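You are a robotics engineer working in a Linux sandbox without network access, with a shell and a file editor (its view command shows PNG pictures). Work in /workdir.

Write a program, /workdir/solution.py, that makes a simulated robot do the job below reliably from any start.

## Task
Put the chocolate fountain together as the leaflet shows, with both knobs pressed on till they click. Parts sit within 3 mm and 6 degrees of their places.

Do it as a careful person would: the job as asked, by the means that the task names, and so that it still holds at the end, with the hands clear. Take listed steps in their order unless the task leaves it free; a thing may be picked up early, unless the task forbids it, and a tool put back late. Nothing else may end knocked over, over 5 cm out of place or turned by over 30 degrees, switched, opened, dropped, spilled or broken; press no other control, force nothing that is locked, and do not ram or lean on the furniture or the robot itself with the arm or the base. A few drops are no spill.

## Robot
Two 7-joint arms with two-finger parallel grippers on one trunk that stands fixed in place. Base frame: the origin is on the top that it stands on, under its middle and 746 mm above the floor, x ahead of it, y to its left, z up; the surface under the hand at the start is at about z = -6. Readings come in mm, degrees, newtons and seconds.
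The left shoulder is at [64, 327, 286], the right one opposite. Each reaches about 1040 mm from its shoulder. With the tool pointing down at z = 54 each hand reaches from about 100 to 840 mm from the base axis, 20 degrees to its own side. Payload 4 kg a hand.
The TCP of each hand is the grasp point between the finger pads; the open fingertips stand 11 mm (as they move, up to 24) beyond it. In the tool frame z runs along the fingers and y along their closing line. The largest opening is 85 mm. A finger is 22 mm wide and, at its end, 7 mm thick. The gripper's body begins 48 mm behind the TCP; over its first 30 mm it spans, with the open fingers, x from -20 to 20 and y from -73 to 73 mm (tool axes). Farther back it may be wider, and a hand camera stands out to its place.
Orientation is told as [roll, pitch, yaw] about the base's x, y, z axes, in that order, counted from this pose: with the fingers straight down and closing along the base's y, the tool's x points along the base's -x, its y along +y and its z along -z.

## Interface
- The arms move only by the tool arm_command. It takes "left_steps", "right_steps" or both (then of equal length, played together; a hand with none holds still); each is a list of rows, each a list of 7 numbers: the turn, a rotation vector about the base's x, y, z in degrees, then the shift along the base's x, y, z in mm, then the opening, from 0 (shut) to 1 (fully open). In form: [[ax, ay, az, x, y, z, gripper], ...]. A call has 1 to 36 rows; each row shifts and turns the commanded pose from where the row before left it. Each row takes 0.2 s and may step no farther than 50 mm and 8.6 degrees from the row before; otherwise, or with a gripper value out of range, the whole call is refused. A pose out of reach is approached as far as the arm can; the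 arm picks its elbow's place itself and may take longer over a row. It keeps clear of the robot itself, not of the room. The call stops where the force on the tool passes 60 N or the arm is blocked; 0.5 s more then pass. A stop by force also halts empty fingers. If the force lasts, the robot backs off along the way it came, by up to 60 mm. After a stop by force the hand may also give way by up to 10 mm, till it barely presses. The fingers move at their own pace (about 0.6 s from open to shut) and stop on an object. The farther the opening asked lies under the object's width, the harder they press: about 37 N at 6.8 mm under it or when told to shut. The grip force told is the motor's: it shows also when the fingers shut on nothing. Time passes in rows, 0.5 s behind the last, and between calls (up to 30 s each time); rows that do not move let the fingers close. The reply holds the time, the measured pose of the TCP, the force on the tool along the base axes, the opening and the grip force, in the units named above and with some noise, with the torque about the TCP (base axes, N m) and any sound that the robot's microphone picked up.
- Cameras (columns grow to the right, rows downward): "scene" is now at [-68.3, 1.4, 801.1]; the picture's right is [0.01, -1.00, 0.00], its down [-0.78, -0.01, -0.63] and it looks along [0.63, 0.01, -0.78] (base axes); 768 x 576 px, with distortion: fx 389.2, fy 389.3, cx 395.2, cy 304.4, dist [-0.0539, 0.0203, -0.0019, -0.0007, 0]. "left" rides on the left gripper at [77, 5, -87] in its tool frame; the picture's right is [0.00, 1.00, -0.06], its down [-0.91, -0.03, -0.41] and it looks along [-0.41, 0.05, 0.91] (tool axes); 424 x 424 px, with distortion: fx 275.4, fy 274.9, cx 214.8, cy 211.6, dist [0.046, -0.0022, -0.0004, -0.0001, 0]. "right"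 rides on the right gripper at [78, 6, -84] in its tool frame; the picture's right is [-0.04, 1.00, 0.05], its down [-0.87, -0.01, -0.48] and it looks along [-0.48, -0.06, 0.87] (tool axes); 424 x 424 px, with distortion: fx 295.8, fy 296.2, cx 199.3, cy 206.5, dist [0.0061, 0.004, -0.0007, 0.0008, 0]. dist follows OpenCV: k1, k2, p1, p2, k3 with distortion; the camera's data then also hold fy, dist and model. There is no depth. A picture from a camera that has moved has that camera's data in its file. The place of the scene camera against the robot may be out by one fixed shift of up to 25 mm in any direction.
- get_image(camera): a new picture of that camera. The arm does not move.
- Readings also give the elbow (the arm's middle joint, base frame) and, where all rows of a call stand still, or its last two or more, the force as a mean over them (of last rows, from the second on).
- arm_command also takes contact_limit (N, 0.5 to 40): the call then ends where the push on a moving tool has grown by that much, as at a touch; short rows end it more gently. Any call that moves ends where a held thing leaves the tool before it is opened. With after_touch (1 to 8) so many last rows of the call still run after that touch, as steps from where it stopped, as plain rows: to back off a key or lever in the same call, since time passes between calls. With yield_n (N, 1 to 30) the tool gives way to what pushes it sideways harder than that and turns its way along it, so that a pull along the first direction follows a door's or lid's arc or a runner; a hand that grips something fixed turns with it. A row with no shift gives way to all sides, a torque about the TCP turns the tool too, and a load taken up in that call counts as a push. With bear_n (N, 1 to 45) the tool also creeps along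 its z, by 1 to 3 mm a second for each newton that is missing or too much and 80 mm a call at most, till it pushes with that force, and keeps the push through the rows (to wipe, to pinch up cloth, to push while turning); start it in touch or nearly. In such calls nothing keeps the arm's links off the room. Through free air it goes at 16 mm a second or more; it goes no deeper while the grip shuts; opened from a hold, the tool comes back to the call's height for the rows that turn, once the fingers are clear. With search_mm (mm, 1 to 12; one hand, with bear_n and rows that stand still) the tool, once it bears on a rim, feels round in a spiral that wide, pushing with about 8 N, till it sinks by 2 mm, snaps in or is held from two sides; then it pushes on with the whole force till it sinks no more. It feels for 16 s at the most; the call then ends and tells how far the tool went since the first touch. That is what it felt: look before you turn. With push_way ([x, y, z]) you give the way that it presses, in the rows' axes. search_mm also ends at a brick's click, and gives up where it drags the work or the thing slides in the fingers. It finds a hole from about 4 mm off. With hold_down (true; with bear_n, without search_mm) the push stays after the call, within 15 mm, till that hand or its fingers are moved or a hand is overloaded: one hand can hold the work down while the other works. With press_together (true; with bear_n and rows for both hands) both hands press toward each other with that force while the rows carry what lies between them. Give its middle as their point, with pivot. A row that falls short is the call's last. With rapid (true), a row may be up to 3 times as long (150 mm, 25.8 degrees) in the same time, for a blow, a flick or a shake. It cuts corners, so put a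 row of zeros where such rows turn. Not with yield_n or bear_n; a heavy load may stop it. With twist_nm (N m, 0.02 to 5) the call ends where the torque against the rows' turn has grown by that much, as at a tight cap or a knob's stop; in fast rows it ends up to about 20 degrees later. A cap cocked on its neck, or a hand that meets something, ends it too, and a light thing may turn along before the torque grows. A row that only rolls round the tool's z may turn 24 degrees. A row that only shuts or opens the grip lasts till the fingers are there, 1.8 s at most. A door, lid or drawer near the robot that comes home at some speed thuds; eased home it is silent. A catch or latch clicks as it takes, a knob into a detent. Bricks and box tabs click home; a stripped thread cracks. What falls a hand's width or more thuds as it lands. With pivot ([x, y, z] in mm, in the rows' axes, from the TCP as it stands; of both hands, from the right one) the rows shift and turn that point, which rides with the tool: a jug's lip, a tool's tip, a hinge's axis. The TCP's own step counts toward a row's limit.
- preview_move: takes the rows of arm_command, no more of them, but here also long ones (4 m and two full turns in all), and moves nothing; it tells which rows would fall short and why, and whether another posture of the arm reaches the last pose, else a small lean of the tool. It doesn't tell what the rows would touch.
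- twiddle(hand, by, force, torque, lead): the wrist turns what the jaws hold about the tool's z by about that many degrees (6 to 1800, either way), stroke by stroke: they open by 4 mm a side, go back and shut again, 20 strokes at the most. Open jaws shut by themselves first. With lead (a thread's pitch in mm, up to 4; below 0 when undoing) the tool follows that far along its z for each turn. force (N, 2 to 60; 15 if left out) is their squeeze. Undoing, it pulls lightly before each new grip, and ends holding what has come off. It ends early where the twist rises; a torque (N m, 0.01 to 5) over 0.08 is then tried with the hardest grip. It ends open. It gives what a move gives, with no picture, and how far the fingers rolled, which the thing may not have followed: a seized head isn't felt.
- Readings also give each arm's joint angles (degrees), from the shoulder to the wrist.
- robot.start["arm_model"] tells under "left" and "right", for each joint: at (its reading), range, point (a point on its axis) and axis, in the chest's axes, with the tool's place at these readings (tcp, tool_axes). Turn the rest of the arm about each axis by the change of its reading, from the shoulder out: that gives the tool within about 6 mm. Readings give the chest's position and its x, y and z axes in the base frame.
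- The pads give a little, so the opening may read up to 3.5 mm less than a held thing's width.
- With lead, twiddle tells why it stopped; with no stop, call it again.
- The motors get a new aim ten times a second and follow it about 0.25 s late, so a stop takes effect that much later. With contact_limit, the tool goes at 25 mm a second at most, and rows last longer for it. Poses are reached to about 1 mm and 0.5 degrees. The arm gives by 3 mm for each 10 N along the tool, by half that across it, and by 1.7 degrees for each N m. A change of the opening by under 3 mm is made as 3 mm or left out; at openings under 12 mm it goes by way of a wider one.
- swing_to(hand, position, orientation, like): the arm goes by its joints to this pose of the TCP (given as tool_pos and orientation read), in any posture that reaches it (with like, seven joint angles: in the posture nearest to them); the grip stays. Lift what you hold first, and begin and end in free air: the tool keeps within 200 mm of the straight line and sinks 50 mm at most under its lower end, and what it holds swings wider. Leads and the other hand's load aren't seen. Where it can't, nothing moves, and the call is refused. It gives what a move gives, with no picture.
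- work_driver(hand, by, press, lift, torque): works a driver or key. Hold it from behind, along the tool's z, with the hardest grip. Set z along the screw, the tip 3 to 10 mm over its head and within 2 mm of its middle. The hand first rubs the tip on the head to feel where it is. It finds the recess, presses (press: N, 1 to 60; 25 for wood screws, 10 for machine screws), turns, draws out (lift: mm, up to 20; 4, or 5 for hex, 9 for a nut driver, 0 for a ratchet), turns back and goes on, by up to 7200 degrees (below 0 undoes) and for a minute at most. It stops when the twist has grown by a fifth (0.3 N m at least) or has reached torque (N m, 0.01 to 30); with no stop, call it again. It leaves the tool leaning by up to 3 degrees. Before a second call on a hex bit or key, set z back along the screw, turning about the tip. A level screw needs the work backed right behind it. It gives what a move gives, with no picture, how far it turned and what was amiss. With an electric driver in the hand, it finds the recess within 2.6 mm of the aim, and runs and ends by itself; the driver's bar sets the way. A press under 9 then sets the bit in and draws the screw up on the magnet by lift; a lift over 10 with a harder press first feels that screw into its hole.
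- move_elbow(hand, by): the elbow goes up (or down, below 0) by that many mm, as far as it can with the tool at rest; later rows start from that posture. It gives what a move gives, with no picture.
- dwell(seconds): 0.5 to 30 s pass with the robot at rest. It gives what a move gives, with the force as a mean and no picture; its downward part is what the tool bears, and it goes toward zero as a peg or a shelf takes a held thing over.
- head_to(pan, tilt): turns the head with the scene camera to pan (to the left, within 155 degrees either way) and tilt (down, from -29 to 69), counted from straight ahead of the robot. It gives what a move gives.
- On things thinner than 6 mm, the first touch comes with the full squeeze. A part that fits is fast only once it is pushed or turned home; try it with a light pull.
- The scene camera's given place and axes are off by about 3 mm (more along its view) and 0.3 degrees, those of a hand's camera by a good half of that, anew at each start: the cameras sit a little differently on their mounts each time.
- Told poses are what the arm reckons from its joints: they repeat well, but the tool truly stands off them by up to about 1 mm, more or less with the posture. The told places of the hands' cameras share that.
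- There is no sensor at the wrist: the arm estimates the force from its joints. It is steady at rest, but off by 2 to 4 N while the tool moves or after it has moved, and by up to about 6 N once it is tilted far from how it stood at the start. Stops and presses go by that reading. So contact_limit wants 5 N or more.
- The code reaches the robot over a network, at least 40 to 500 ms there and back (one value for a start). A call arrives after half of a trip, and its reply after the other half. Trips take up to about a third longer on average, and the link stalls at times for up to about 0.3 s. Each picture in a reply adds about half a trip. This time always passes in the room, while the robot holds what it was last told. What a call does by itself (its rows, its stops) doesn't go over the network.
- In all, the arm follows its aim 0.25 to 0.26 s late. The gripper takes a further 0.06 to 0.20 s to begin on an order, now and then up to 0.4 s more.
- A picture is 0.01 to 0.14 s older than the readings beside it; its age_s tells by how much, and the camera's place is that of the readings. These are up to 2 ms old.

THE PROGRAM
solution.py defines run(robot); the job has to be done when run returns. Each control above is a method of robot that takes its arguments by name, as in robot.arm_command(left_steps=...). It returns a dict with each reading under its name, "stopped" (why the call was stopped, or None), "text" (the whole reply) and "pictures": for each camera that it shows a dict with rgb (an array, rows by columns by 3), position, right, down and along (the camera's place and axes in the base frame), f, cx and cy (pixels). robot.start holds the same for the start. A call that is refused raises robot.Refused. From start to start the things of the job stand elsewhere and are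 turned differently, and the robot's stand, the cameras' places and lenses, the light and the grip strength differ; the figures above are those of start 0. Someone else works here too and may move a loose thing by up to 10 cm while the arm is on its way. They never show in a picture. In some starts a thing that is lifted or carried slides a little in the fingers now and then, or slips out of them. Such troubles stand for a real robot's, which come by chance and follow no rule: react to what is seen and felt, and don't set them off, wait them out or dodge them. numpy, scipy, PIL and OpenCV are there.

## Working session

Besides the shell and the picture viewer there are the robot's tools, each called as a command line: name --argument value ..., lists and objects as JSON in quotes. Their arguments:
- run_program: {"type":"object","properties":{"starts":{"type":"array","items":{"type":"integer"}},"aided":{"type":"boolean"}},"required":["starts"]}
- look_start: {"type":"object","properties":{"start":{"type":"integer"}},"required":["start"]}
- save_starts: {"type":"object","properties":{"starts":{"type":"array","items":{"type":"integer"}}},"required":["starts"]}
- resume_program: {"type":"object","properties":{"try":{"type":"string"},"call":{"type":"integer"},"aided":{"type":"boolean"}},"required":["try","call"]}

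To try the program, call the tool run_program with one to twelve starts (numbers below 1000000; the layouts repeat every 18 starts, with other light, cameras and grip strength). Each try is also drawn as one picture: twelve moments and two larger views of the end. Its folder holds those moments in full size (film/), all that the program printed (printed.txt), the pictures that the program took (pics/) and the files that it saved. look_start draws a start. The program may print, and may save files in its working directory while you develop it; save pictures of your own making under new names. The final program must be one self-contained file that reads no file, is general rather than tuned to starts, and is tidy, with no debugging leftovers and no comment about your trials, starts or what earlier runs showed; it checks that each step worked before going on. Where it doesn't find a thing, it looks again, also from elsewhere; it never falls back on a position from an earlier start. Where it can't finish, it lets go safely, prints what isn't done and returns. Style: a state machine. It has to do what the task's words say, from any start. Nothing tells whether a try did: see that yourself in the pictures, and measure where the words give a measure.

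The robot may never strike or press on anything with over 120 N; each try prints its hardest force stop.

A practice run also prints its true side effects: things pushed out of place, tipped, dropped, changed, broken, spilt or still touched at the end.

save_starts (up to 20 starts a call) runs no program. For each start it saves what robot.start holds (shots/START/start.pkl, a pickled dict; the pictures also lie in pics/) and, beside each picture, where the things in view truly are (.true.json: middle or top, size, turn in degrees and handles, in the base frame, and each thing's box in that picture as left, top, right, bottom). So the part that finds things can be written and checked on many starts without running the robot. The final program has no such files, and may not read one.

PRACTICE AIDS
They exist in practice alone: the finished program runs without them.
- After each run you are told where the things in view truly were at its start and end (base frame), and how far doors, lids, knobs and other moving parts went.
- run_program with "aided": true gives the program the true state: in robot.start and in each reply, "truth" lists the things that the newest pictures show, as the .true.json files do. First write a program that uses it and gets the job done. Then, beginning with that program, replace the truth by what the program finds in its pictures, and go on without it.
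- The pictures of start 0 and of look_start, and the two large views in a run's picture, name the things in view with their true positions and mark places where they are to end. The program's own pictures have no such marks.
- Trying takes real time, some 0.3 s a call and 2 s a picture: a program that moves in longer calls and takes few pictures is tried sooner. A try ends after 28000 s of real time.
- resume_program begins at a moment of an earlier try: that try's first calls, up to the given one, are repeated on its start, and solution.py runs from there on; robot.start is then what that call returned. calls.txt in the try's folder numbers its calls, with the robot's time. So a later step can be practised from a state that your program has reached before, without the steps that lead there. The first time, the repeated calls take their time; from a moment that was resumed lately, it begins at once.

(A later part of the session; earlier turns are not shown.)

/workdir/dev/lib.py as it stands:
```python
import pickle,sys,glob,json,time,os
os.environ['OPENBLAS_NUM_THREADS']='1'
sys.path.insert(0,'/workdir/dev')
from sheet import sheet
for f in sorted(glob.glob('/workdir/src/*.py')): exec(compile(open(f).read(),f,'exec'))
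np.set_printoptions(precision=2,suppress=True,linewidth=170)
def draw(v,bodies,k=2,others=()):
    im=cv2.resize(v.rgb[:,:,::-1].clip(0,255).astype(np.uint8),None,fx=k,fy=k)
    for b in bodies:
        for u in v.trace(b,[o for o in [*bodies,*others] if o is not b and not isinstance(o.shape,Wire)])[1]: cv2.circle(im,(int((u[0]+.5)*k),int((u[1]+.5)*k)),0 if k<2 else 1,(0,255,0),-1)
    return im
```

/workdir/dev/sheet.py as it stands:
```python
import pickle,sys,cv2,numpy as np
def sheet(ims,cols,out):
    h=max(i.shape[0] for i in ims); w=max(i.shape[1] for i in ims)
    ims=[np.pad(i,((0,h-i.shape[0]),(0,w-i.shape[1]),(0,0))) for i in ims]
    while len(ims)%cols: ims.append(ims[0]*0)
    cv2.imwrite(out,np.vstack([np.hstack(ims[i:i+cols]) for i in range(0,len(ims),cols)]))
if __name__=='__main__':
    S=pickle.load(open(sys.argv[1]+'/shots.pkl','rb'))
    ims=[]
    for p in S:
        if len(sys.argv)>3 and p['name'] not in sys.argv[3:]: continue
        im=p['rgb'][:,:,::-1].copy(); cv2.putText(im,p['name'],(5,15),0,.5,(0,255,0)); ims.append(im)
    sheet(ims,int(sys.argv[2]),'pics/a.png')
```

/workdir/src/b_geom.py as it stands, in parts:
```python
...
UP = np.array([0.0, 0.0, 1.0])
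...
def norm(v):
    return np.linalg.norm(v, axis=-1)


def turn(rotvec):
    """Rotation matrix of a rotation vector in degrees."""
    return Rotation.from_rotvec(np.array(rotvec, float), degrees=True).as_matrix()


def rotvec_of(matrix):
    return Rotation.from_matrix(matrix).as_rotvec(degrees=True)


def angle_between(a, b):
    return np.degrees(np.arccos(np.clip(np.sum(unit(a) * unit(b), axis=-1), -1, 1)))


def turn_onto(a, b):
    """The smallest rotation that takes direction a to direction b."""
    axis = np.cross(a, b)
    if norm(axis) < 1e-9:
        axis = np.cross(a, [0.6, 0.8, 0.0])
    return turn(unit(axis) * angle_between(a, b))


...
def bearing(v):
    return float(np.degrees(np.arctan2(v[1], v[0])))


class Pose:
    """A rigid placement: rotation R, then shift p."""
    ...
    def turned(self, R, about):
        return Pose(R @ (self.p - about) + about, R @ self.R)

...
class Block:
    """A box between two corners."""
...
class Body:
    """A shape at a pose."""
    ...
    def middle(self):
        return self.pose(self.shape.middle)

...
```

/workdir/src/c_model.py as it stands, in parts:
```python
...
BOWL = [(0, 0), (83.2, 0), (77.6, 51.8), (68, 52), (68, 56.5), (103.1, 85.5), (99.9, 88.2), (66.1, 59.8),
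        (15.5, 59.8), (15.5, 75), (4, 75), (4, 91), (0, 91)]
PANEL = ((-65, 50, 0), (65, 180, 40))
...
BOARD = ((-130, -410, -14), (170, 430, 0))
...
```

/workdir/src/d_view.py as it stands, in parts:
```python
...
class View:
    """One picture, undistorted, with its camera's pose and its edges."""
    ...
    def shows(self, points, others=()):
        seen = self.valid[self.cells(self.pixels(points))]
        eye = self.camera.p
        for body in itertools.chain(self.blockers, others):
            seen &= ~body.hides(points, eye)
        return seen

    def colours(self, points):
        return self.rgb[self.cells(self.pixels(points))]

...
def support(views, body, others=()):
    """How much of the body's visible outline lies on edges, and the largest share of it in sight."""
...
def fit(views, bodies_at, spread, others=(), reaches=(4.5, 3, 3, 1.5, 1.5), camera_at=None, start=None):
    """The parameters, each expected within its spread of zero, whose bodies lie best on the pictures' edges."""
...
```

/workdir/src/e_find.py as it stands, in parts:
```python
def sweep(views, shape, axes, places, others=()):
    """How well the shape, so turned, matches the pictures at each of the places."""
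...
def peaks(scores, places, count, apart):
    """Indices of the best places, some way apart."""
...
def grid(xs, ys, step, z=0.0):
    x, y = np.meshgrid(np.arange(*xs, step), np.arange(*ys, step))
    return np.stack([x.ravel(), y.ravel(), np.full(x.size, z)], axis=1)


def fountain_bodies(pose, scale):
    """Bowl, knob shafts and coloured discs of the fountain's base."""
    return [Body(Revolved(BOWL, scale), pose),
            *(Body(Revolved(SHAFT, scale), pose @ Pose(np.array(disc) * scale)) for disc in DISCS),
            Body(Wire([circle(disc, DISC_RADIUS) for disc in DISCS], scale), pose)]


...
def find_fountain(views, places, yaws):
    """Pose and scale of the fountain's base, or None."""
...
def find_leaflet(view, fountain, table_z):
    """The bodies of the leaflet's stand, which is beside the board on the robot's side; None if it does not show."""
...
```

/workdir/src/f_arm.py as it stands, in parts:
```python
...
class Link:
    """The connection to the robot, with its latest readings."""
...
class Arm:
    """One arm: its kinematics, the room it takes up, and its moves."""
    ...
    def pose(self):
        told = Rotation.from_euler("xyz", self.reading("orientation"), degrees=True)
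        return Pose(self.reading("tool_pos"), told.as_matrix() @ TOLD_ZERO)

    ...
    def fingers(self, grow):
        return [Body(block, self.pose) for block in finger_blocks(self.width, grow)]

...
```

View /workdir/pics/a.png

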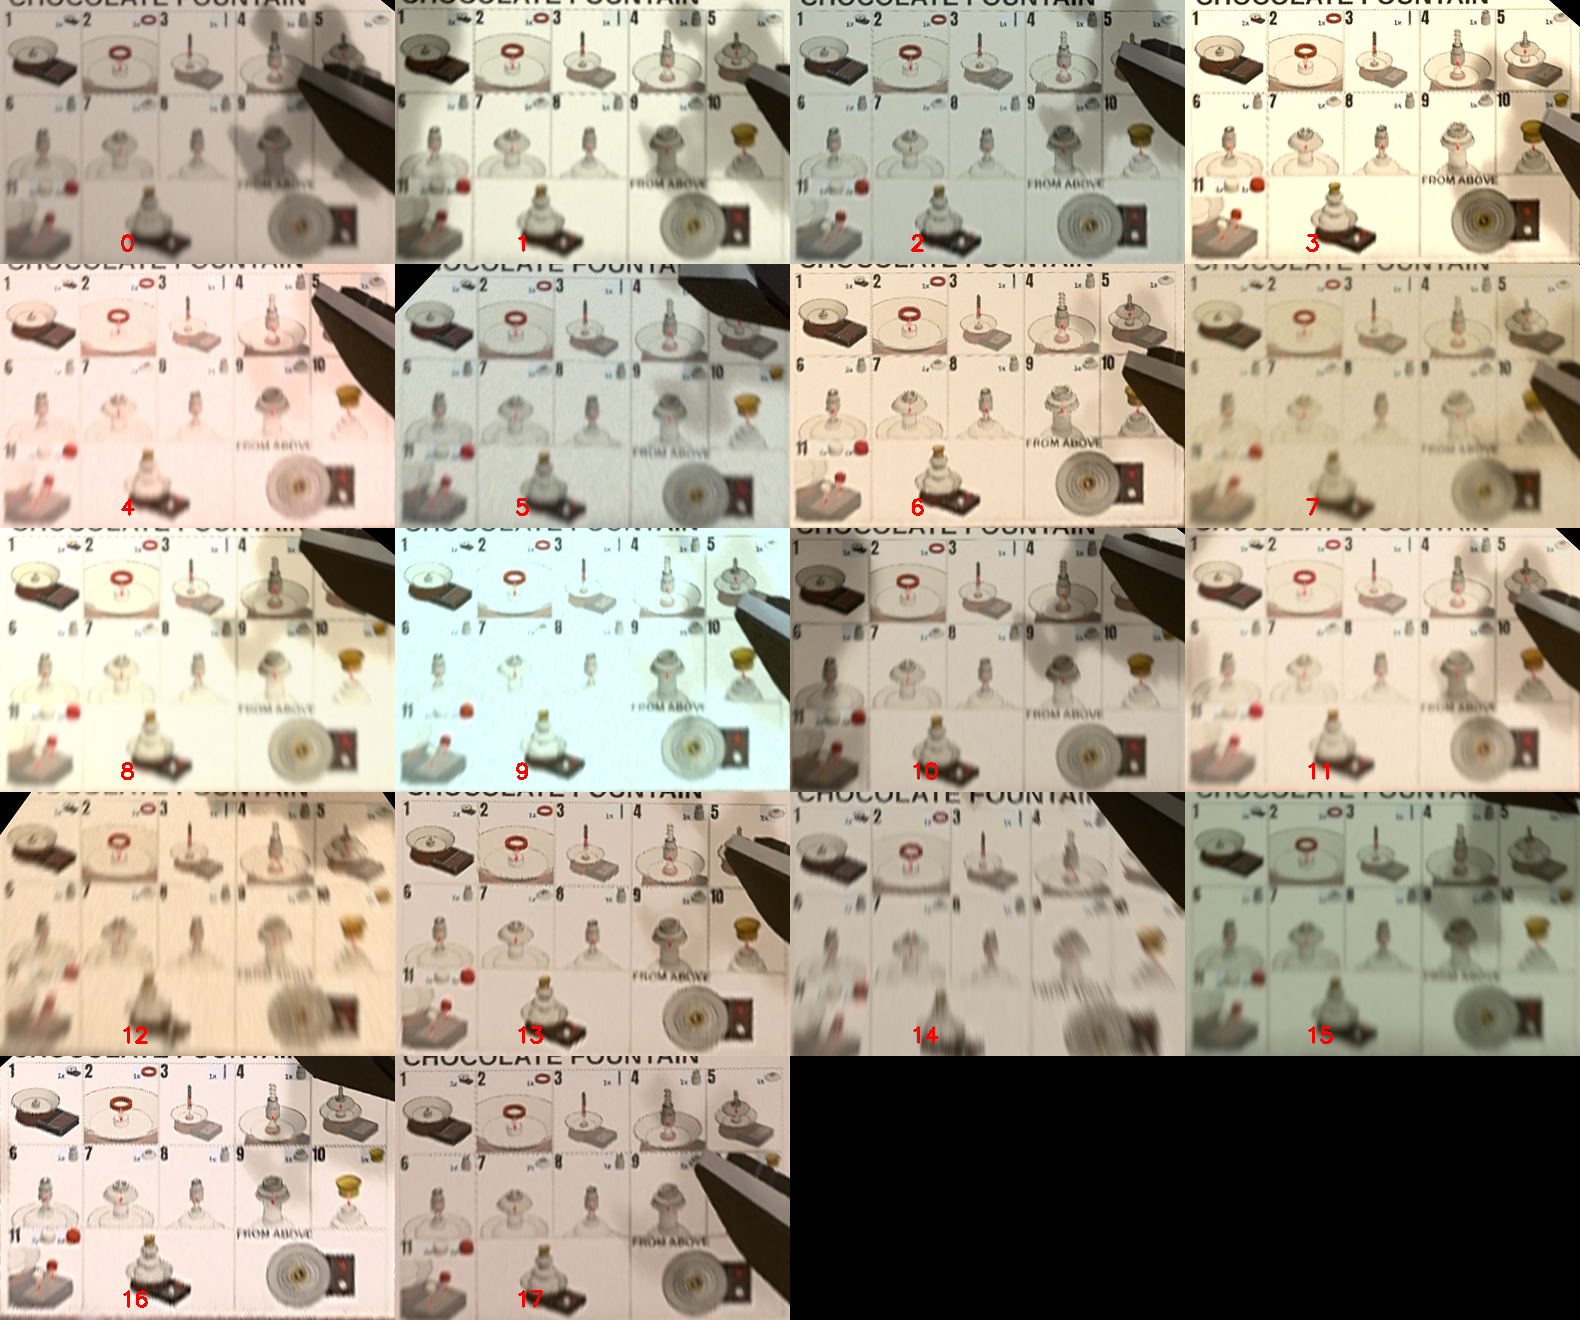

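```bash
cd /workdir; cat > src/e_zbench.py <<'E'
class Part(Body):
    """A loose part; its pose is None while it is not known."""

    def __init__(self, kind, shape):
        super().__init__(shape, None)
        self.kind, self.seated = kind, False


def refit(views, body, others, shift=4.0, tilt=8.0, reaches=(4.5, 3, 3, 1.5, 1.5)):
    """The body moved onto the pictures' edges, by about the given shift and tilt at most."""
    def moved(x):
        R = turn(x[3:6]) @ turn(body.pose.axis * x[6])
        return [Body(body.shape, body.pose.turned(R, body.middle).moved(x[:3]))]
    spin = 60 if isinstance(body.shape, Auger) else 1e-3
    return moved(fit(views, moved, np.r_[np.ones(3) * shift, np.ones(3) * tilt, spin], others, reaches))[0]


def colour_of(views, body, others):
    """The body's typical colour as the logarithms of red over green and of green over blue, or None."""
    skin = body.shape.core.skin(4) if isinstance(body.shape, Auger) else body.shape.skin(4)
    points = body.pose(skin)
    solid = Body(getattr(body.shape, "core", body.shape), body.pose)
    samples = np.concatenate([view.colours(points[view.shows(points, [solid, *others])]) for view in views])
    return np.median(-np.diff(np.log(np.maximum(samples, 0) + 6), axis=1), axis=0) if len(samples) else None


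class Bench:
    """What is known of the work place: the fountain's base, the leaflet, the loose parts and the cameras' mounts."""

    def __init__(self):
        self.mounts = {name: Pose() for name in ("scene", "left", "right")}
        self.fountain, self.scale = None, 1.0
        self.leaflet, self.parts = [], []

    def at(self, points):
        return self.fountain(np.asarray(points, float) * self.scale)

    def base(self):
        return [*fountain_bodies(self.fountain, self.scale)[:-1], Body(Block(*PANEL, self.scale), self.fountain)]

    def ground(self):
        table = Block((-900, -1100, -90), (600, 1100, BOARD[0][2]), self.scale)
        return [Body(table, self.fountain), Body(Block(*BOARD, self.scale), self.fountain)]

    def things(self, without=None):
        """All that stands on the table and the board."""
        return self.base() + self.leaflet + [part for part in self.parts if part.pose and part is not without]

    def floor(self, points):
        """Height of the table, the board, the panel or the bowl under each point."""
        local = self.fountain.local(points) / self.scale
        height = np.full(len(local), float(BOARD[0][2]))
        for low, high in (BOARD, PANEL):
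            height[np.all((local[:, :2] > low[:2]) & (local[:, :2] < high[:2]), axis=1)] = high[2]
        radius, (rim, bottom) = norm(local[:, :2]), BOWL[6:8]
        height = np.where(radius < rim[0], np.interp(radius, *zip(bottom, rim)), height)
        return self.fountain.p[2] + height * self.scale

    def calibrate(self, views, reaches):
        """Fits the base's pose and scale together with the errors of the cameras' told poses."""
        names = list(self.mounts)

        def bodies(x):
            return fountain_bodies(Pose(self.fountain.p + x[:3], turn(UP * x[3]) @ self.fountain.R), self.scale + x[4])

        def mount(name, x):
            error = x[5:].reshape(-1, 6)[names.index(name)]
            return Pose(error[:3], turn(error[3:]))

        spread = [8, 8, 6, 3, 0.03] + [15] * 3 + [0.3] * 3 + [1.7, 1.7, 2.5, 0.2, 0.2, 0.2] * 2
        start = np.concatenate([np.zeros(5)] + [np.r_[pose.p, rotvec_of(pose.R)] for pose in self.mounts.values()])
        x = fit(views, bodies, spread, self.base()[-1:] + self.things()[len(self.base()):], reaches,
                lambda view, x: view.told @ mount(view.name, x), start)
        self.fountain, self.scale = bodies(x)[0].pose, self.scale + x[4]
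        self.mounts.update({name: mount(name, x) for name in names})

    def upright_poses(self, shape, places):
        """Ways and places for a part that stands, or leans over an edge of the board."""
        standing = np.c_[places[:, :2], self.floor(places)]
        if isinstance(shape, Auger):
            return [(turn(UP * spin), standing) for spin in range(0, 360, 90)]
        poses = [(np.eye(3), standing)]
        local = self.fountain.local(places)[:, :2]
        low, high = (np.array(corner[:2]) * self.scale for corner in BOARD)
        for axis, sense in itertools.product((0, 1), (1, -1)):
            beyond = sense * (local[:, axis] - (high if sense > 0 else low)[axis])
            along = (local[:, 1 - axis] > low[1 - axis]) & (local[:, 1 - axis] < high[1 - axis])
            band = along & (beyond > -2) & (beyond < 0.8 * shape.radius)
            if band.any() and shape.height < 2 * shape.radius:
                slope = min(-BOARD[0][2] * self.scale / (1.45 * shape.radius), 0.7)
                axes = turn_onto(UP, UP + sense * slope * self.fountain.R[:, axis])
                poses.append((axes, np.c_[places[band, :2], self.fountain.p[2] - slope * beyond[band]]))
        return poses

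    def fallen_poses(self, shape, places):
        """Ways and places for a part that lies on its side or upside down."""
        step = 6 if isinstance(shape, Auger) else 15
        ways = [turn([180, 0, 0])] * (not isinstance(shape, Auger))
        if shape.height > 0.96 * shape.radius:
            ways += [turn(UP * yaw) @ turn([0, 90, 0]) for yaw in range(0, 360, step)]
        skin, floor = shape.skin(6), self.floor(places)
        return [(axes, np.c_[(places - axes @ shape.middle)[:, :2], floor - (skin @ axes[2]).min()]) for axes in ways]

    def measure(self, views, body, others, **spread):
        """Refits a part at rest; one that comes out nearly upright on the floor is set exactly so."""
        body = refit(views, body, others, **spread)
        floor = self.floor(body.middle[None])[0]
        if angle_between(body.pose.axis, UP) < 6 and abs(body.pose.p[2] - floor) < 3:
            level = body.pose.turned(turn_onto(body.pose.axis, UP), body.middle)
            body = refit(views, Body(body.shape, level.moved(UP * (floor - level.p[2]))), others,
                         (2, 2, 1e-3), 1e-3, (2.25, 1.5))
        return body

    def candidates(self, part, views, poses, count=5):
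        """The likeliest bodies for a part, best first, each with its mark."""
        others = self.things(part)
        rough = []
        for axes, places in poses:
            scores = sweep(views, part.shape, axes, places, others)
            rough += [(scores[i], Body(part.shape, Pose(places[i], axes))) for i in peaks(scores, places, count, 14)]
        found = []
        for _, body in sorted(rough, key=lambda entry: -entry[0])[:count + 3]:
            near = [view for view in views if view.shows(body.middle[None], others)[0]]
            body = self.measure(near, body, others)
            found.append((self.mark(part.kind, body, near, others), body))
        return sorted(found, key=lambda entry: -entry[0])

    def mark(self, kind, body, views, others):
        return support(views, body, others)[0]


E
cat > dev/offline.py <<'E'
exec(open('/workdir/dev/lib.py').read())
def load(s,bench):
    S=pickle.load(open(glob.glob(f'/workdir/runs/00[789]_start{s}/shots.pkl')[0],'rb'))
    link=Link(type('R',(),{'start':pickle.load(open(f'/workdir/shots/{s}/start.pkl','rb'))})); arms=[Arm(link,h) for h in('left','right')]
    V={}; T={}
    for p in S:
        link.readings.update(p['state']); c=p['cam']
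        V[p['name']]=View(p,c,bench.mounts,[b for a in arms for b in (a.fingers(2) if a.name==c else a.bodies())])
        for t in p['truth'] or []:
            if not any(k[0]==t['name'] and norm(np.array(k[1])-t['centre'])<5 for k in T): T[(t['name'],tuple(t['centre']))]=t
    for t in json.load(open(f'/workdir/shots/{s}/pics/000_scene.true.json'))['things']:
        if not any(k[0]==t['name'] and norm(np.array(k[1])-t['centre'])<5 for k in T): T[(t['name'],tuple(t['centre']))]=t
    V.pop('lleaf',None)
    b=[t for t in T.values() if 'board' in t['name']][0]; sc=b['size'][0]/840; R=turn(UP*(b['yaw']-90)); P=Pose(np.array([*b['centre'][:2],b['foot_top_z'][0]+14*sc])-R@[20*sc,10*sc,0],R)
    return V,list(T.values()),P,sc,arms
def setup(s):
    bench=Bench(); V,T,P,sc,arms=load(s,bench)
    fn=f'/tmp/cal{s}.pkl'
    if os.path.exists(fn):
        bench.fountain,bench.scale,m,bench.leaflet=pickle.load(open(fn,'rb')); bench.mounts.update(m)
    else:
        t=time.time()
        f0,_=find_fountain([V['scene']],grid((300,850),(-350,350),5,8),range(-90,90,3)); y=round(bearing(f0.R[:,0]))
        H=[v for n,v in V.items() if n[1]=='K']
        bench.fountain,bench.scale=find_fountain([V['lK1'],V['lK2']],np.concatenate([grid((-40,40),(-40,40),3,z)+f0.p*[1,1,0] for z in (0,8,16)]),range(y-8,y+9))
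        bench.mounts['scene']=Pose((bench.fountain.p-f0.p)@V['scene'].told.R)
        bench.calibrate(list(V.values()),(6,4.5,3,3,2.25,1.5,1.5))
        bench.leaflet=find_leaflet(V['scene'],bench.fountain,bench.fountain.p[2]-14*bench.scale)
        l=[t for t in T if 'leaflet' in t['name']][0]
        print(s,'%.0fs'%(time.time()-t),f0.p-P.p,bench.fountain.p-P.p,round(bearing(bench.fountain.R[:,0])-bearing(P.R[:,0]),1),round(bench.scale/sc,4),bench.mounts['left'].p,bench.mounts['right'].p,round(min(support([v],bench.base()[0],bench.base()[1:])[0] for v in H),2),bench.leaflet[2].pose.p[:2]-l['centre'][:2])
        pickle.dump((bench.fountain,bench.scale,bench.mounts,bench.leaflet),open(fn,'wb'))
    return bench,V,T,arms
E
cat > /tmp/t.py <<'E'
exec(open('/workdir/dev/offline.py').read())
for s in map(int,sys.argv[1:]): setup(s)
E
python3 /tmp/t.py $(seq 0 8) > /tmp/o1 & python3 /tmp/t.py $(seq 9 17) > /tmp/o2; wait; cat /tmp/o1 /tmp/o2 | sed 's/  */ /g'
```

```text
0 5s [-8.75 -5.73 4.96] [-0.17 -0.26 -0.99] -0.5 1.0088 [ 0.57 -2.47 -1.28] [ 1.73 2.54 -2.73] 0.61 [-0.75 1.09]
1 5s [-16.45 4.15 12.79] [ 0.57 -1.54 -0.28] 0.1 1.0131 [ 3.43 -1.57 -1.81] [-3.87 -0.63 -3.32] 0.68 [-3.1 -5.15]
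2 5s [ 9.03 2.48 11.53] [ 0.46 0.1 -0.24] 0.4 0.9936 [-0.69 2.6 0.52] [-2.4 2.65 3.86] 0.63 [3.42 0.6 ]
3 5s [ 3.64 -6.45 2.91] [ 0.08 -0.01 -1.41] 0.4 1.0011 [ 0.09 0.53 -2.21] [-1.93 -1. 4.58] 0.75 [-0.47 -0.63]
4 5s [-1.93 5.92 6.43] [-1.1 -0.04 -0.9 ] 0.0 1.0086 [-0.32 0.56 -2.15] [ 0.48 0.34 -3.75] 0.56 [-1.58 -6.13]
5 5s [ 0.87 0.68 16.47] [ 0.34 0.36 -0.06] -0.3 1.0003 [ 1.33 0.8 -3.32] [-0.59 -2.33 -0.36] 0.61 [2.06 2.38]
6 5s [0.77 0.66 8.37] [-0.44 -1.04 -3.13] -0.0 1.0139 [ 0.88 -2.07 -4.15] [-0.65 0.47 -1.41] 0.46 [-4.18 5.84]
7 5s [ 8.25 7.26 11.29] [-0.45 0.53 0.09] 0.3 0.9983 [ 1.12 0.95 -2.54] [-0.71 -0.03 -0.7 ] 0.56 [0.34 2.4 ]
8 5s [ 3.31 -11.72 7.94] [-0.31 0.47 1.82] 0.3 0.9939 [-0.26 1.84 -0.25] [-0.17 0.61 1.46] 0.56 [0.89 6.07]
9 5s [ 1.07 14.72 1.25] [ 0.22 -0.74 -2.49] 0.1 1.018 [ 2.18 0.99 -4.25] [-2.43 -2.23 -3.96] 0.55 [-5.24 0.31]
10 5s [-2.76 -7.36 9.91] [-0.25 0.54 1.39] 0.0 0.9932 [1. 0.87 1.29] [-1.27 1.53 -0.38] 0.69 [2.2 1.84]
11 5s [17.21 -1.46 0.37] [-0.9 0.11 0.13] -0.3 1.0006 [ 0.58 0.86 -0.76] [-0.27 -1.43 0.43] 0.57 [1.08 0.1 ]
12 5s [11.59 12.21 5.63] [-1.41 -0.65 -0.16] -0.4 1.0041 [0.61 0.04 3.53] [-0.74 -0.4 -4.19] 0.6 [-1.8 -0.43]
13 5s [5.81 9.4 7.08] [-0.21 0.76 3.41] 0.3 0.9639 [-2.31 -0.85 7.22] [-0.13 -0.06 5.18] 0.69 [12.05 -1.63]
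14 5s [ 8.41 -2.98 4.62] [ 0.14 -0.12 0.96] -0.4 0.9992 [-0.4 0.38 1.06] [-2. -0.46 -2.7 ] 0.73 [ 0.02 -1.02]
15 5s [-15.71 -0.74 6.57] [0.16 0.05 0.8 ] 0.1 0.9953 [ 0.53 -0.37 -0.27] [-1.34 0.9 -2.19] 0.67 [2.56 1.26]
16 5s [ 9.28 -8.01 3.7 ] [ 0.1 -0.35 -0.69] 0.1 0.9976 [-2.08 1.61 0.52] [ 0.27 0.2 -0.9 ] 0.75 [ 2.28 -2.74]
17 5s [ 3.21 -8.6 12.24] [0.23 1.26 0.96] -0.2 0.9959 [ 1.35 0.57 -2.65] [-2.26 1.03 0.71] 0.67 [3.7 1.33]
```

```bash
cd /workdir; ls; wc -l src/*.py dev/*.py; cat src/a_head.py src/b_geom.py src/c_model.py
```

```text
dev
pics
runs
shots
solution.py
src
start0
tab.py
   12 src/a_head.py
  220 src/b_geom.py
  115 src/c_model.py
  140 src/d_view.py
   90 src/e_find.py
  131 src/e_zbench.py
  248 src/f_arm.py
   36 dev/collect.py
   44 dev/kin0.py
   11 dev/lib.py
   24 dev/mini.py
   32 dev/offline.py
   81 dev/prof.py
   26 dev/rect.py
   13 dev/sheet.py
 1223 total
"""Puts the chocolate fountain together, step by step as its leaflet shows.

Lengths are in mm, angles in degrees and forces in N, all in the robot's base frame.
"""
import functools
import itertools

import cv2
import numpy as np
from scipy import ndimage
from scipy.spatial.transform import Rotation

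# ------------------------------------------------------------------ geometry

UP = np.array([0.0, 0.0, 1.0])


def unit(v):
    v = np.asarray(v, float)
    return v / np.maximum(np.linalg.norm(v, axis=-1, keepdims=True), 1e-12)


def norm(v):
    return np.linalg.norm(v, axis=-1)


def turn(rotvec):
    """Rotation matrix of a rotation vector in degrees."""
    return Rotation.from_rotvec(np.array(rotvec, float), degrees=True).as_matrix()


def rotvec_of(matrix):
    return Rotation.from_matrix(matrix).as_rotvec(degrees=True)


def angle_between(a, b):
    return np.degrees(np.arccos(np.clip(np.sum(unit(a) * unit(b), axis=-1), -1, 1)))


def turn_onto(a, b):
    """The smallest rotation that takes direction a to direction b."""
    axis = np.cross(a, b)
    if norm(axis) < 1e-9:
        axis = np.cross(a, [0.6, 0.8, 0.0])
    return turn(unit(axis) * angle_between(a, b))


def heading(degrees):
    return np.array([np.cos(np.radians(degrees)), np.sin(np.radians(degrees)), 0.0])


def bearing(v):
    return float(np.degrees(np.arctan2(v[1], v[0])))


class Pose:
    """A rigid placement: rotation R, then shift p."""

    def __init__(self, p=(0, 0, 0), R=None):
        self.p = np.array(p, float)
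        self.R = np.eye(3) if R is None else R

    def __matmul__(self, other):
        return Pose(self.R @ other.p + self.p, self.R @ other.R)

    def __call__(self, points):
        return np.asarray(points, float) @ self.R.T + self.p

    def local(self, points):
        return (np.asarray(points, float) - self.p) @ self.R

    def inverse(self):
        return Pose(-self.p @ self.R, self.R.T)

    def moved(self, shift):
        return Pose(self.p + shift, self.R)

    def turned(self, R, about):
        return Pose(R @ (self.p - about) + about, R @ self.R)

    @property
    def axis(self):
        return self.R[:, 2]


class Revolved:
    """A solid of revolution about z, from its counter-clockwise (radius, height) profile."""

    def __init__(self, profile, scale=1.0):
        self.a = np.array(profile, float) * scale
        self.along = np.roll(self.a, -1, axis=0) - self.a
        self.length = norm(self.along)
        self.normal = self.along[:, ::-1] * [1, -1] / self.length[:, None]
        self.real = self.a[:, 0] + self.along[:, 0] / 2 > 0
        self.sharp = np.sum(self.normal * np.roll(self.normal, 1, axis=0), axis=1) < 0.88
        self.radius, self.height = self.a.max(axis=0)
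        self.middle = UP * (self.height + self.a[:, 1].min()) / 2
        self.reach = norm(self.a - [0, self.middle[2]]).max()

    def distance(self, points):
        """Signed distance of the points from the solid."""
        q = np.stack([norm(points[:, :2]), points[:, 2]], axis=1)[:, None] - self.a[self.real]
        along = self.along[self.real]
        t = np.clip(np.sum(q * along, axis=2) / self.length[self.real] ** 2, 0, 1)
        nearest = norm(q - t[..., None] * along).min(axis=1)
        spans = (q[..., 1] >= 0) != (q[..., 1] >= along[:, 1])
        outward = (q[..., 1] * along[:, 0] - q[..., 0] * along[:, 1]) * along[:, 1] > 0
        return np.where(np.sum(spans & outward, axis=1) % 2, -nearest, nearest)

    def hides(self, points, eye):
        """Which of the points the solid hides from the eye."""
        ray = unit(eye - points)
        a, along, (nr, nz) = self.a[self.real], self.along[self.real], self.normal[self.real].T
        k = nr * a[:, 0] + nz * (a[:, 1] - points[:, 2:])
        m = nz * ray[:, 2:]
        qa = nr ** 2 * np.sum(ray[:, :2] ** 2, axis=1)[:, None] - m ** 2
        qb = nr ** 2 * np.sum(ray[:, :2] * points[:, :2], axis=1)[:, None] + k * m
        qc = nr ** 2 * np.sum(points[:, :2] ** 2, axis=1)[:, None] - k ** 2
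        disc = qb ** 2 - qa * qc
        hidden = np.zeros(len(points), bool)
        for root in (np.sqrt(np.abs(disc)), -np.sqrt(np.abs(disc))):
            t = (root - qb) / np.where(np.abs(qa) < 1e-9, 1e-9, qa)
            hit = points[:, None] + t[..., None] * ray[:, None]
            r, z = norm(hit[..., :2]) - a[:, 0], hit[..., 2] - a[:, 1]
            share = (r * along[:, 0] + z * along[:, 1]) / self.length[self.real] ** 2
            on_face = (np.abs(r * nr + z * nz) < 1e-2) & (share > 0) & (share < 1)
            hidden |= np.any((disc > -1e-6) & (t > 0.3) & (t < norm(eye - points)[:, None]) & on_face, axis=1)
        return hidden

    def outline(self, eye, spacing):
        """Points and tangents of the rims and silhouettes that show from the eye."""
        rims = np.flatnonzero(self.a[:, 0] > 0)
        counts = np.maximum(10, 2 * np.pi * self.a[rims, 0] / spacing).astype(int)
        index = np.repeat(rims, counts)
        phi = np.concatenate([np.arange(n) * 2 * np.pi / n for n in counts])
        c, s, (r, z) = np.cos(phi), np.sin(phi), self.a[index].T
        sight = np.stack([eye[0] * c + eye[1] * s - r, eye[2] - z], axis=1)
        faces = [np.sum(sight * self.normal[i], axis=1) > 0 for i in (index, index - 1)]
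        keep = (faces[0] != faces[1]) | (self.sharp[index] & faces[0])
        points = [np.stack([r * c, r * s, z], axis=1)[keep]]
        tangents = [np.stack([-s, c, 0 * c], axis=1)[keep]]

        walls = np.flatnonzero(self.real & (self.normal[:, 0] > 0.05) & (self.length > spacing))
        if len(walls):
            counts = (self.length[walls] / spacing).astype(int)
            index = np.repeat(walls, counts)
            share = np.concatenate([(np.arange(n) + 0.5) / n for n in counts])
            r, z = (self.a[index] + share[:, None] * self.along[index]).T
            nr, nz = self.normal[index].T
            cosine = (nr * r + nz * (z - eye[2])) / (nr * max(norm(eye[:2]), 1e-6))
            keep = np.abs(cosine) < 1
            for side in (1, -1):
                phi = np.arctan2(eye[1], eye[0]) + side * np.arccos(np.clip(cosine, -1, 1))
                c, s = np.cos(phi), np.sin(phi)
                points.append(np.stack([r * c, r * s, z], axis=1)[keep])
                tangents.append(np.stack([-nz * c, -nz * s, nr], axis=1)[keep])
        points, tangents = np.concatenate(points), np.concatenate(tangents)
        seen = ~self.hides(points, eye)
        return points[seen], tangents[seen]

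    def skin(self, spacing):
        """Points spread over the outward faces."""
        rings = [self.a[i] + self.along[i] * t
                 for i in np.flatnonzero(self.real & (self.normal[:, 0] > -0.05))
                 for t in np.arange(0, 1, min(1.0, spacing / self.length[i]))]
        return np.array([[r * np.cos(phi), r * np.sin(phi), z] for r, z in rings
                         for phi in np.linspace(0, 2 * np.pi, int(2 * np.pi * r / spacing) + 1, endpoint=False)])


class Block:
    """A box between two corners."""

    def __init__(self, low, high, scale=1.0):
        self.low, self.high = np.minimum(low, high) * scale, np.maximum(low, high) * scale
        self.middle = (self.low + self.high) / 2
        self.reach = norm(self.high - self.middle)

    def distance(self, points):
        beyond = np.abs(points - self.middle) - (self.high - self.middle)
        return norm(np.maximum(beyond, 0)) + np.minimum(beyond.max(axis=-1), 0)

    def hides(self, points, eye):
        ray = eye - points + 1e-9
        first, second = (self.low - points) / ray, (self.high - points) / ray
        enter, leave = np.minimum(first, second).max(axis=1), np.maximum(first, second).min(axis=1)
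        return (enter < leave) & (leave > 0.004) & (enter < 1)


class Wire:
    """Edges given as polylines."""

    def __init__(self, lines, scale=1.0):
        lines = [np.array(line, float) * scale for line in lines]
        self.start = np.concatenate([line[:-1] for line in lines])
        self.step = np.concatenate([np.diff(line, axis=0) for line in lines])
        self.middle = self.start.mean(axis=0)
        self.reach = norm(self.start - self.middle).max()

    def outline(self, eye, spacing):
        ends = np.cumsum(norm(self.step))
        at = np.arange(spacing / 2, ends[-1], spacing)
        i = np.searchsorted(ends, at)
        tangents = unit(self.step[i])
        return self.start[i] + self.step[i] - tangents * (ends[i] - at)[:, None], tangents


class Body:
    """A shape at a pose."""

    def __init__(self, shape, pose):
        self.shape, self.pose = shape, pose

    @property
    def middle(self):
        return self.pose(self.shape.middle)

    def distance(self, points, cap=40.0):
        """Signed distances of the points, exact below the cap."""
        result = np.maximum(norm(points - self.middle) - self.shape.reach, cap)
        near = result <= cap
        if near.any():
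            result[near] = self.shape.distance(self.pose.local(points[near]))
        return result

    def hides(self, points, eye):
        ray, offset = unit(points - eye), self.middle - eye
        hidden = offset @ offset - (ray @ offset) ** 2 < self.shape.reach ** 2
        if hidden.any():
            hidden[hidden] = self.shape.hides(self.pose.local(points[hidden]), self.pose.local(eye))
        return hidden


# ------------------------------------------------------------------- shapes
# Shapes at full size; their common scale is measured at every start. The fountain's frame has its
# origin under the bowl's middle, with y toward the knob panel.

BOWL = [(0, 0), (83.2, 0), (77.6, 51.8), (68, 52), (68, 56.5), (103.1, 85.5), (99.9, 88.2), (66.1, 59.8),
        (15.5, 59.8), (15.5, 75), (4, 75), (4, 91), (0, 91)]
PANEL = ((-65, 50, 0), (65, 180, 40))
DISCS = [(-30, 140, 40.2), (30, 140, 40.2)]
DISC_RADIUS = 17.6
SHAFT = [(0, 0), (2.6, 0), (2.6, 10.3), (0, 10.3)]
BOARD = ((-130, -410, -14), (170, 430, 0))


def circle(centre, radius):
    return [np.add(centre, radius * heading(a)) for a in range(0, 361, 10)]


def tier_profile(radius, knee):
    return [(radius - 2, 0), (radius, 0), knee, (23, 23.4), (23, 38), (15.7, 38), (15.7, 22), (21, 22),
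            (knee[0] - 2, knee[1] - 2)]


class Auger(Revolved):
    """Its envelope is what may be touched; hub, shaft and coil are what is seen."""

    ENVELOPE = [(0, 0), (10.3, 0), (10.3, 153), (5.2, 153), (5.2, 158), (0, 158)]
    CORE = [(0, 0), (10.3, 0), (10.3, 18.5), (5.1, 18.5), (5.1, 158), (0, 158)]
    COIL_SPAN, COIL_RADIUS, PITCH, WIRE = (27, 148), 7.6, 14.6, 2.7

    def __init__(self, scale):
        super().__init__(self.ENVELOPE, scale)
        self.core = Revolved(self.CORE, scale)
        z = np.arange(*self.COIL_SPAN, self.PITCH / 16)
        phi = 2 * np.pi * z / self.PITCH
        self.coil = np.stack([self.COIL_RADIUS * np.cos(phi), self.COIL_RADIUS * np.sin(phi), z], axis=1) * scale
        self.wire = self.WIRE * scale

    def outline(self, eye, spacing):
        points, tangents = self.core.outline(eye, spacing)
        stride = max(1, int(round(spacing / 2.5)))
        coil, way = self.coil[::stride], unit(np.gradient(self.coil, axis=0))[::stride]
        side = self.wire * unit(np.cross(way, eye - coil))
        points, tangents = np.concatenate([points, coil + side, coil - side]), np.concatenate([tangents, way, way])
        offset = self.coil - points[:, None]
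        ahead = np.einsum("ijk,ik->ij", offset, unit(eye - points))
        behind_coil = (ahead > self.wire) & (np.sum(offset ** 2, axis=2) - ahead ** 2 < 0.9 * self.wire ** 2)
        seen = ~behind_coil.any(axis=1) & ~self.core.hides(points, eye)
        return points[seen], tangents[seen]


def part_shapes(scale):
    knob = [(0, 0), (13.1, 0), (13.1, 16), (12.7, 17.1), (11.8, 17.8), (0, 17.9)]
    profiles = {
        "large tier": tier_profile(68, (54.9, 13)),
        "medium tier": tier_profile(54, (44.2, 14)),
        "small tier": tier_profile(40, (34.5, 15)),
        "crown": [(16.3, 0), (20.2, 0), (20.2, 15), (27, 26.5), (23.7, 26.6), (16.3, 15)],
        "tube": [(17, 0), (20.5, 0), (20.5, 36), (15.2, 36), (15.2, 62), (11.7, 62), (11.7, 11), (17, 11)],
        "seal ring": [(16, 0), (23, 0), (23, 6.5), (16, 6.5)],
        "heat knob": knob,
        "motor knob": knob,
    }
    return {"auger": Auger(scale), **{kind: Revolved(profile, scale) for kind, profile in profiles.items()}}


# The leaflet's stand, from the middle of its foot plate, with x the way it faces.
LEAFLET_EDGES = [[(-58.5, -217, 273), (-58.5, 217, 273)],
                 [(30, -218, 2), (-100, -218, 2), (-100, 218, 2), (30, 218, 2)]]


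def leaflet_bodies(pose, scale):
    sheet = pose @ Pose(np.array([99, 0, 0]) * scale, turn([0, -30, 0]))
    return [Body(Block((-4, -222, 0), (3, 222, 319), scale), sheet),
            Body(Block((-110, -150, 0), (0, 150, 270), scale), sheet),
            Body(Block((-100, -218, 0), (99, 218, 3), scale), pose)]


def tip_reach(width):
    """How far the fingertips stand beyond the TCP at an opening."""
    return np.sqrt(57.5 ** 2 - (width / 2 - 5.5) ** 2) - 33


def finger_blocks(width, grow=0.0):
    """Pads, finger backs and knuckles in the tool frame."""
    y, z = width / 2, tip_reach(width)
    spans = [((-11, y, z - 38), (11, y + 7, z)), ((-11, y + 5, z - 44), (11, y + 14, z - 6)),
             ((-19, y + 3, z - 60), (19, y + 33, z - 38))]
    return [Block((np.array(low) - grow) * [1, side, 1], (np.array(high) + grow) * [1, side, 1])
            for low, high in spans for side in (1, -1)]


def fill_with_balls(block, radius):
    """Rows of x, y, z and radius for balls that fill a block."""
    radius = min(radius, (block.high - block.low).min() / 2)
    spans = [np.linspace(low + radius, high - radius, int(np.ceil((high - low - 2 * radius) / (1.6 * radius) - 1e-6)) + 1)
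             for low, high in zip(block.low, block.high)]
    return [(*centre, radius) for centre in itertools.product(*spans)]


@functools.lru_cache(maxsize=None)
def hand_balls(width):
    """The gripper with its cameras and the wrist as balls in the tool frame."""
    fixed = [Block((-20, -35, -95), (20, 35, -48)), Block((-19, -72, -92), (19, 72, -52)),
             Block((-56, -20, -122), (-30, 20, -75)), Block((62, -22, -120), (104, 22, -76)),
             Block((36, -14, -128), (70, 14, -100)), Block((34, -47, -163), (90, 47, -135))]
    balls = [ball for block in finger_blocks(width) + fixed for ball in fill_with_balls(block, 13)]
    balls += [(0, 0, z, 42) for z in (-120, -150)] + [(0, 0, z, 47) for z in range(-190, -320, -40)]
    return np.array(balls)


def tool_axes(azimuth, tilt):
    """The tool leaning from straight down toward an azimuth, with its camera on the upper side."""
    return turn(UP * azimuth) @ turn([0, -tilt, 0]) @ np.diag([1.0, -1.0, -1.0])
```

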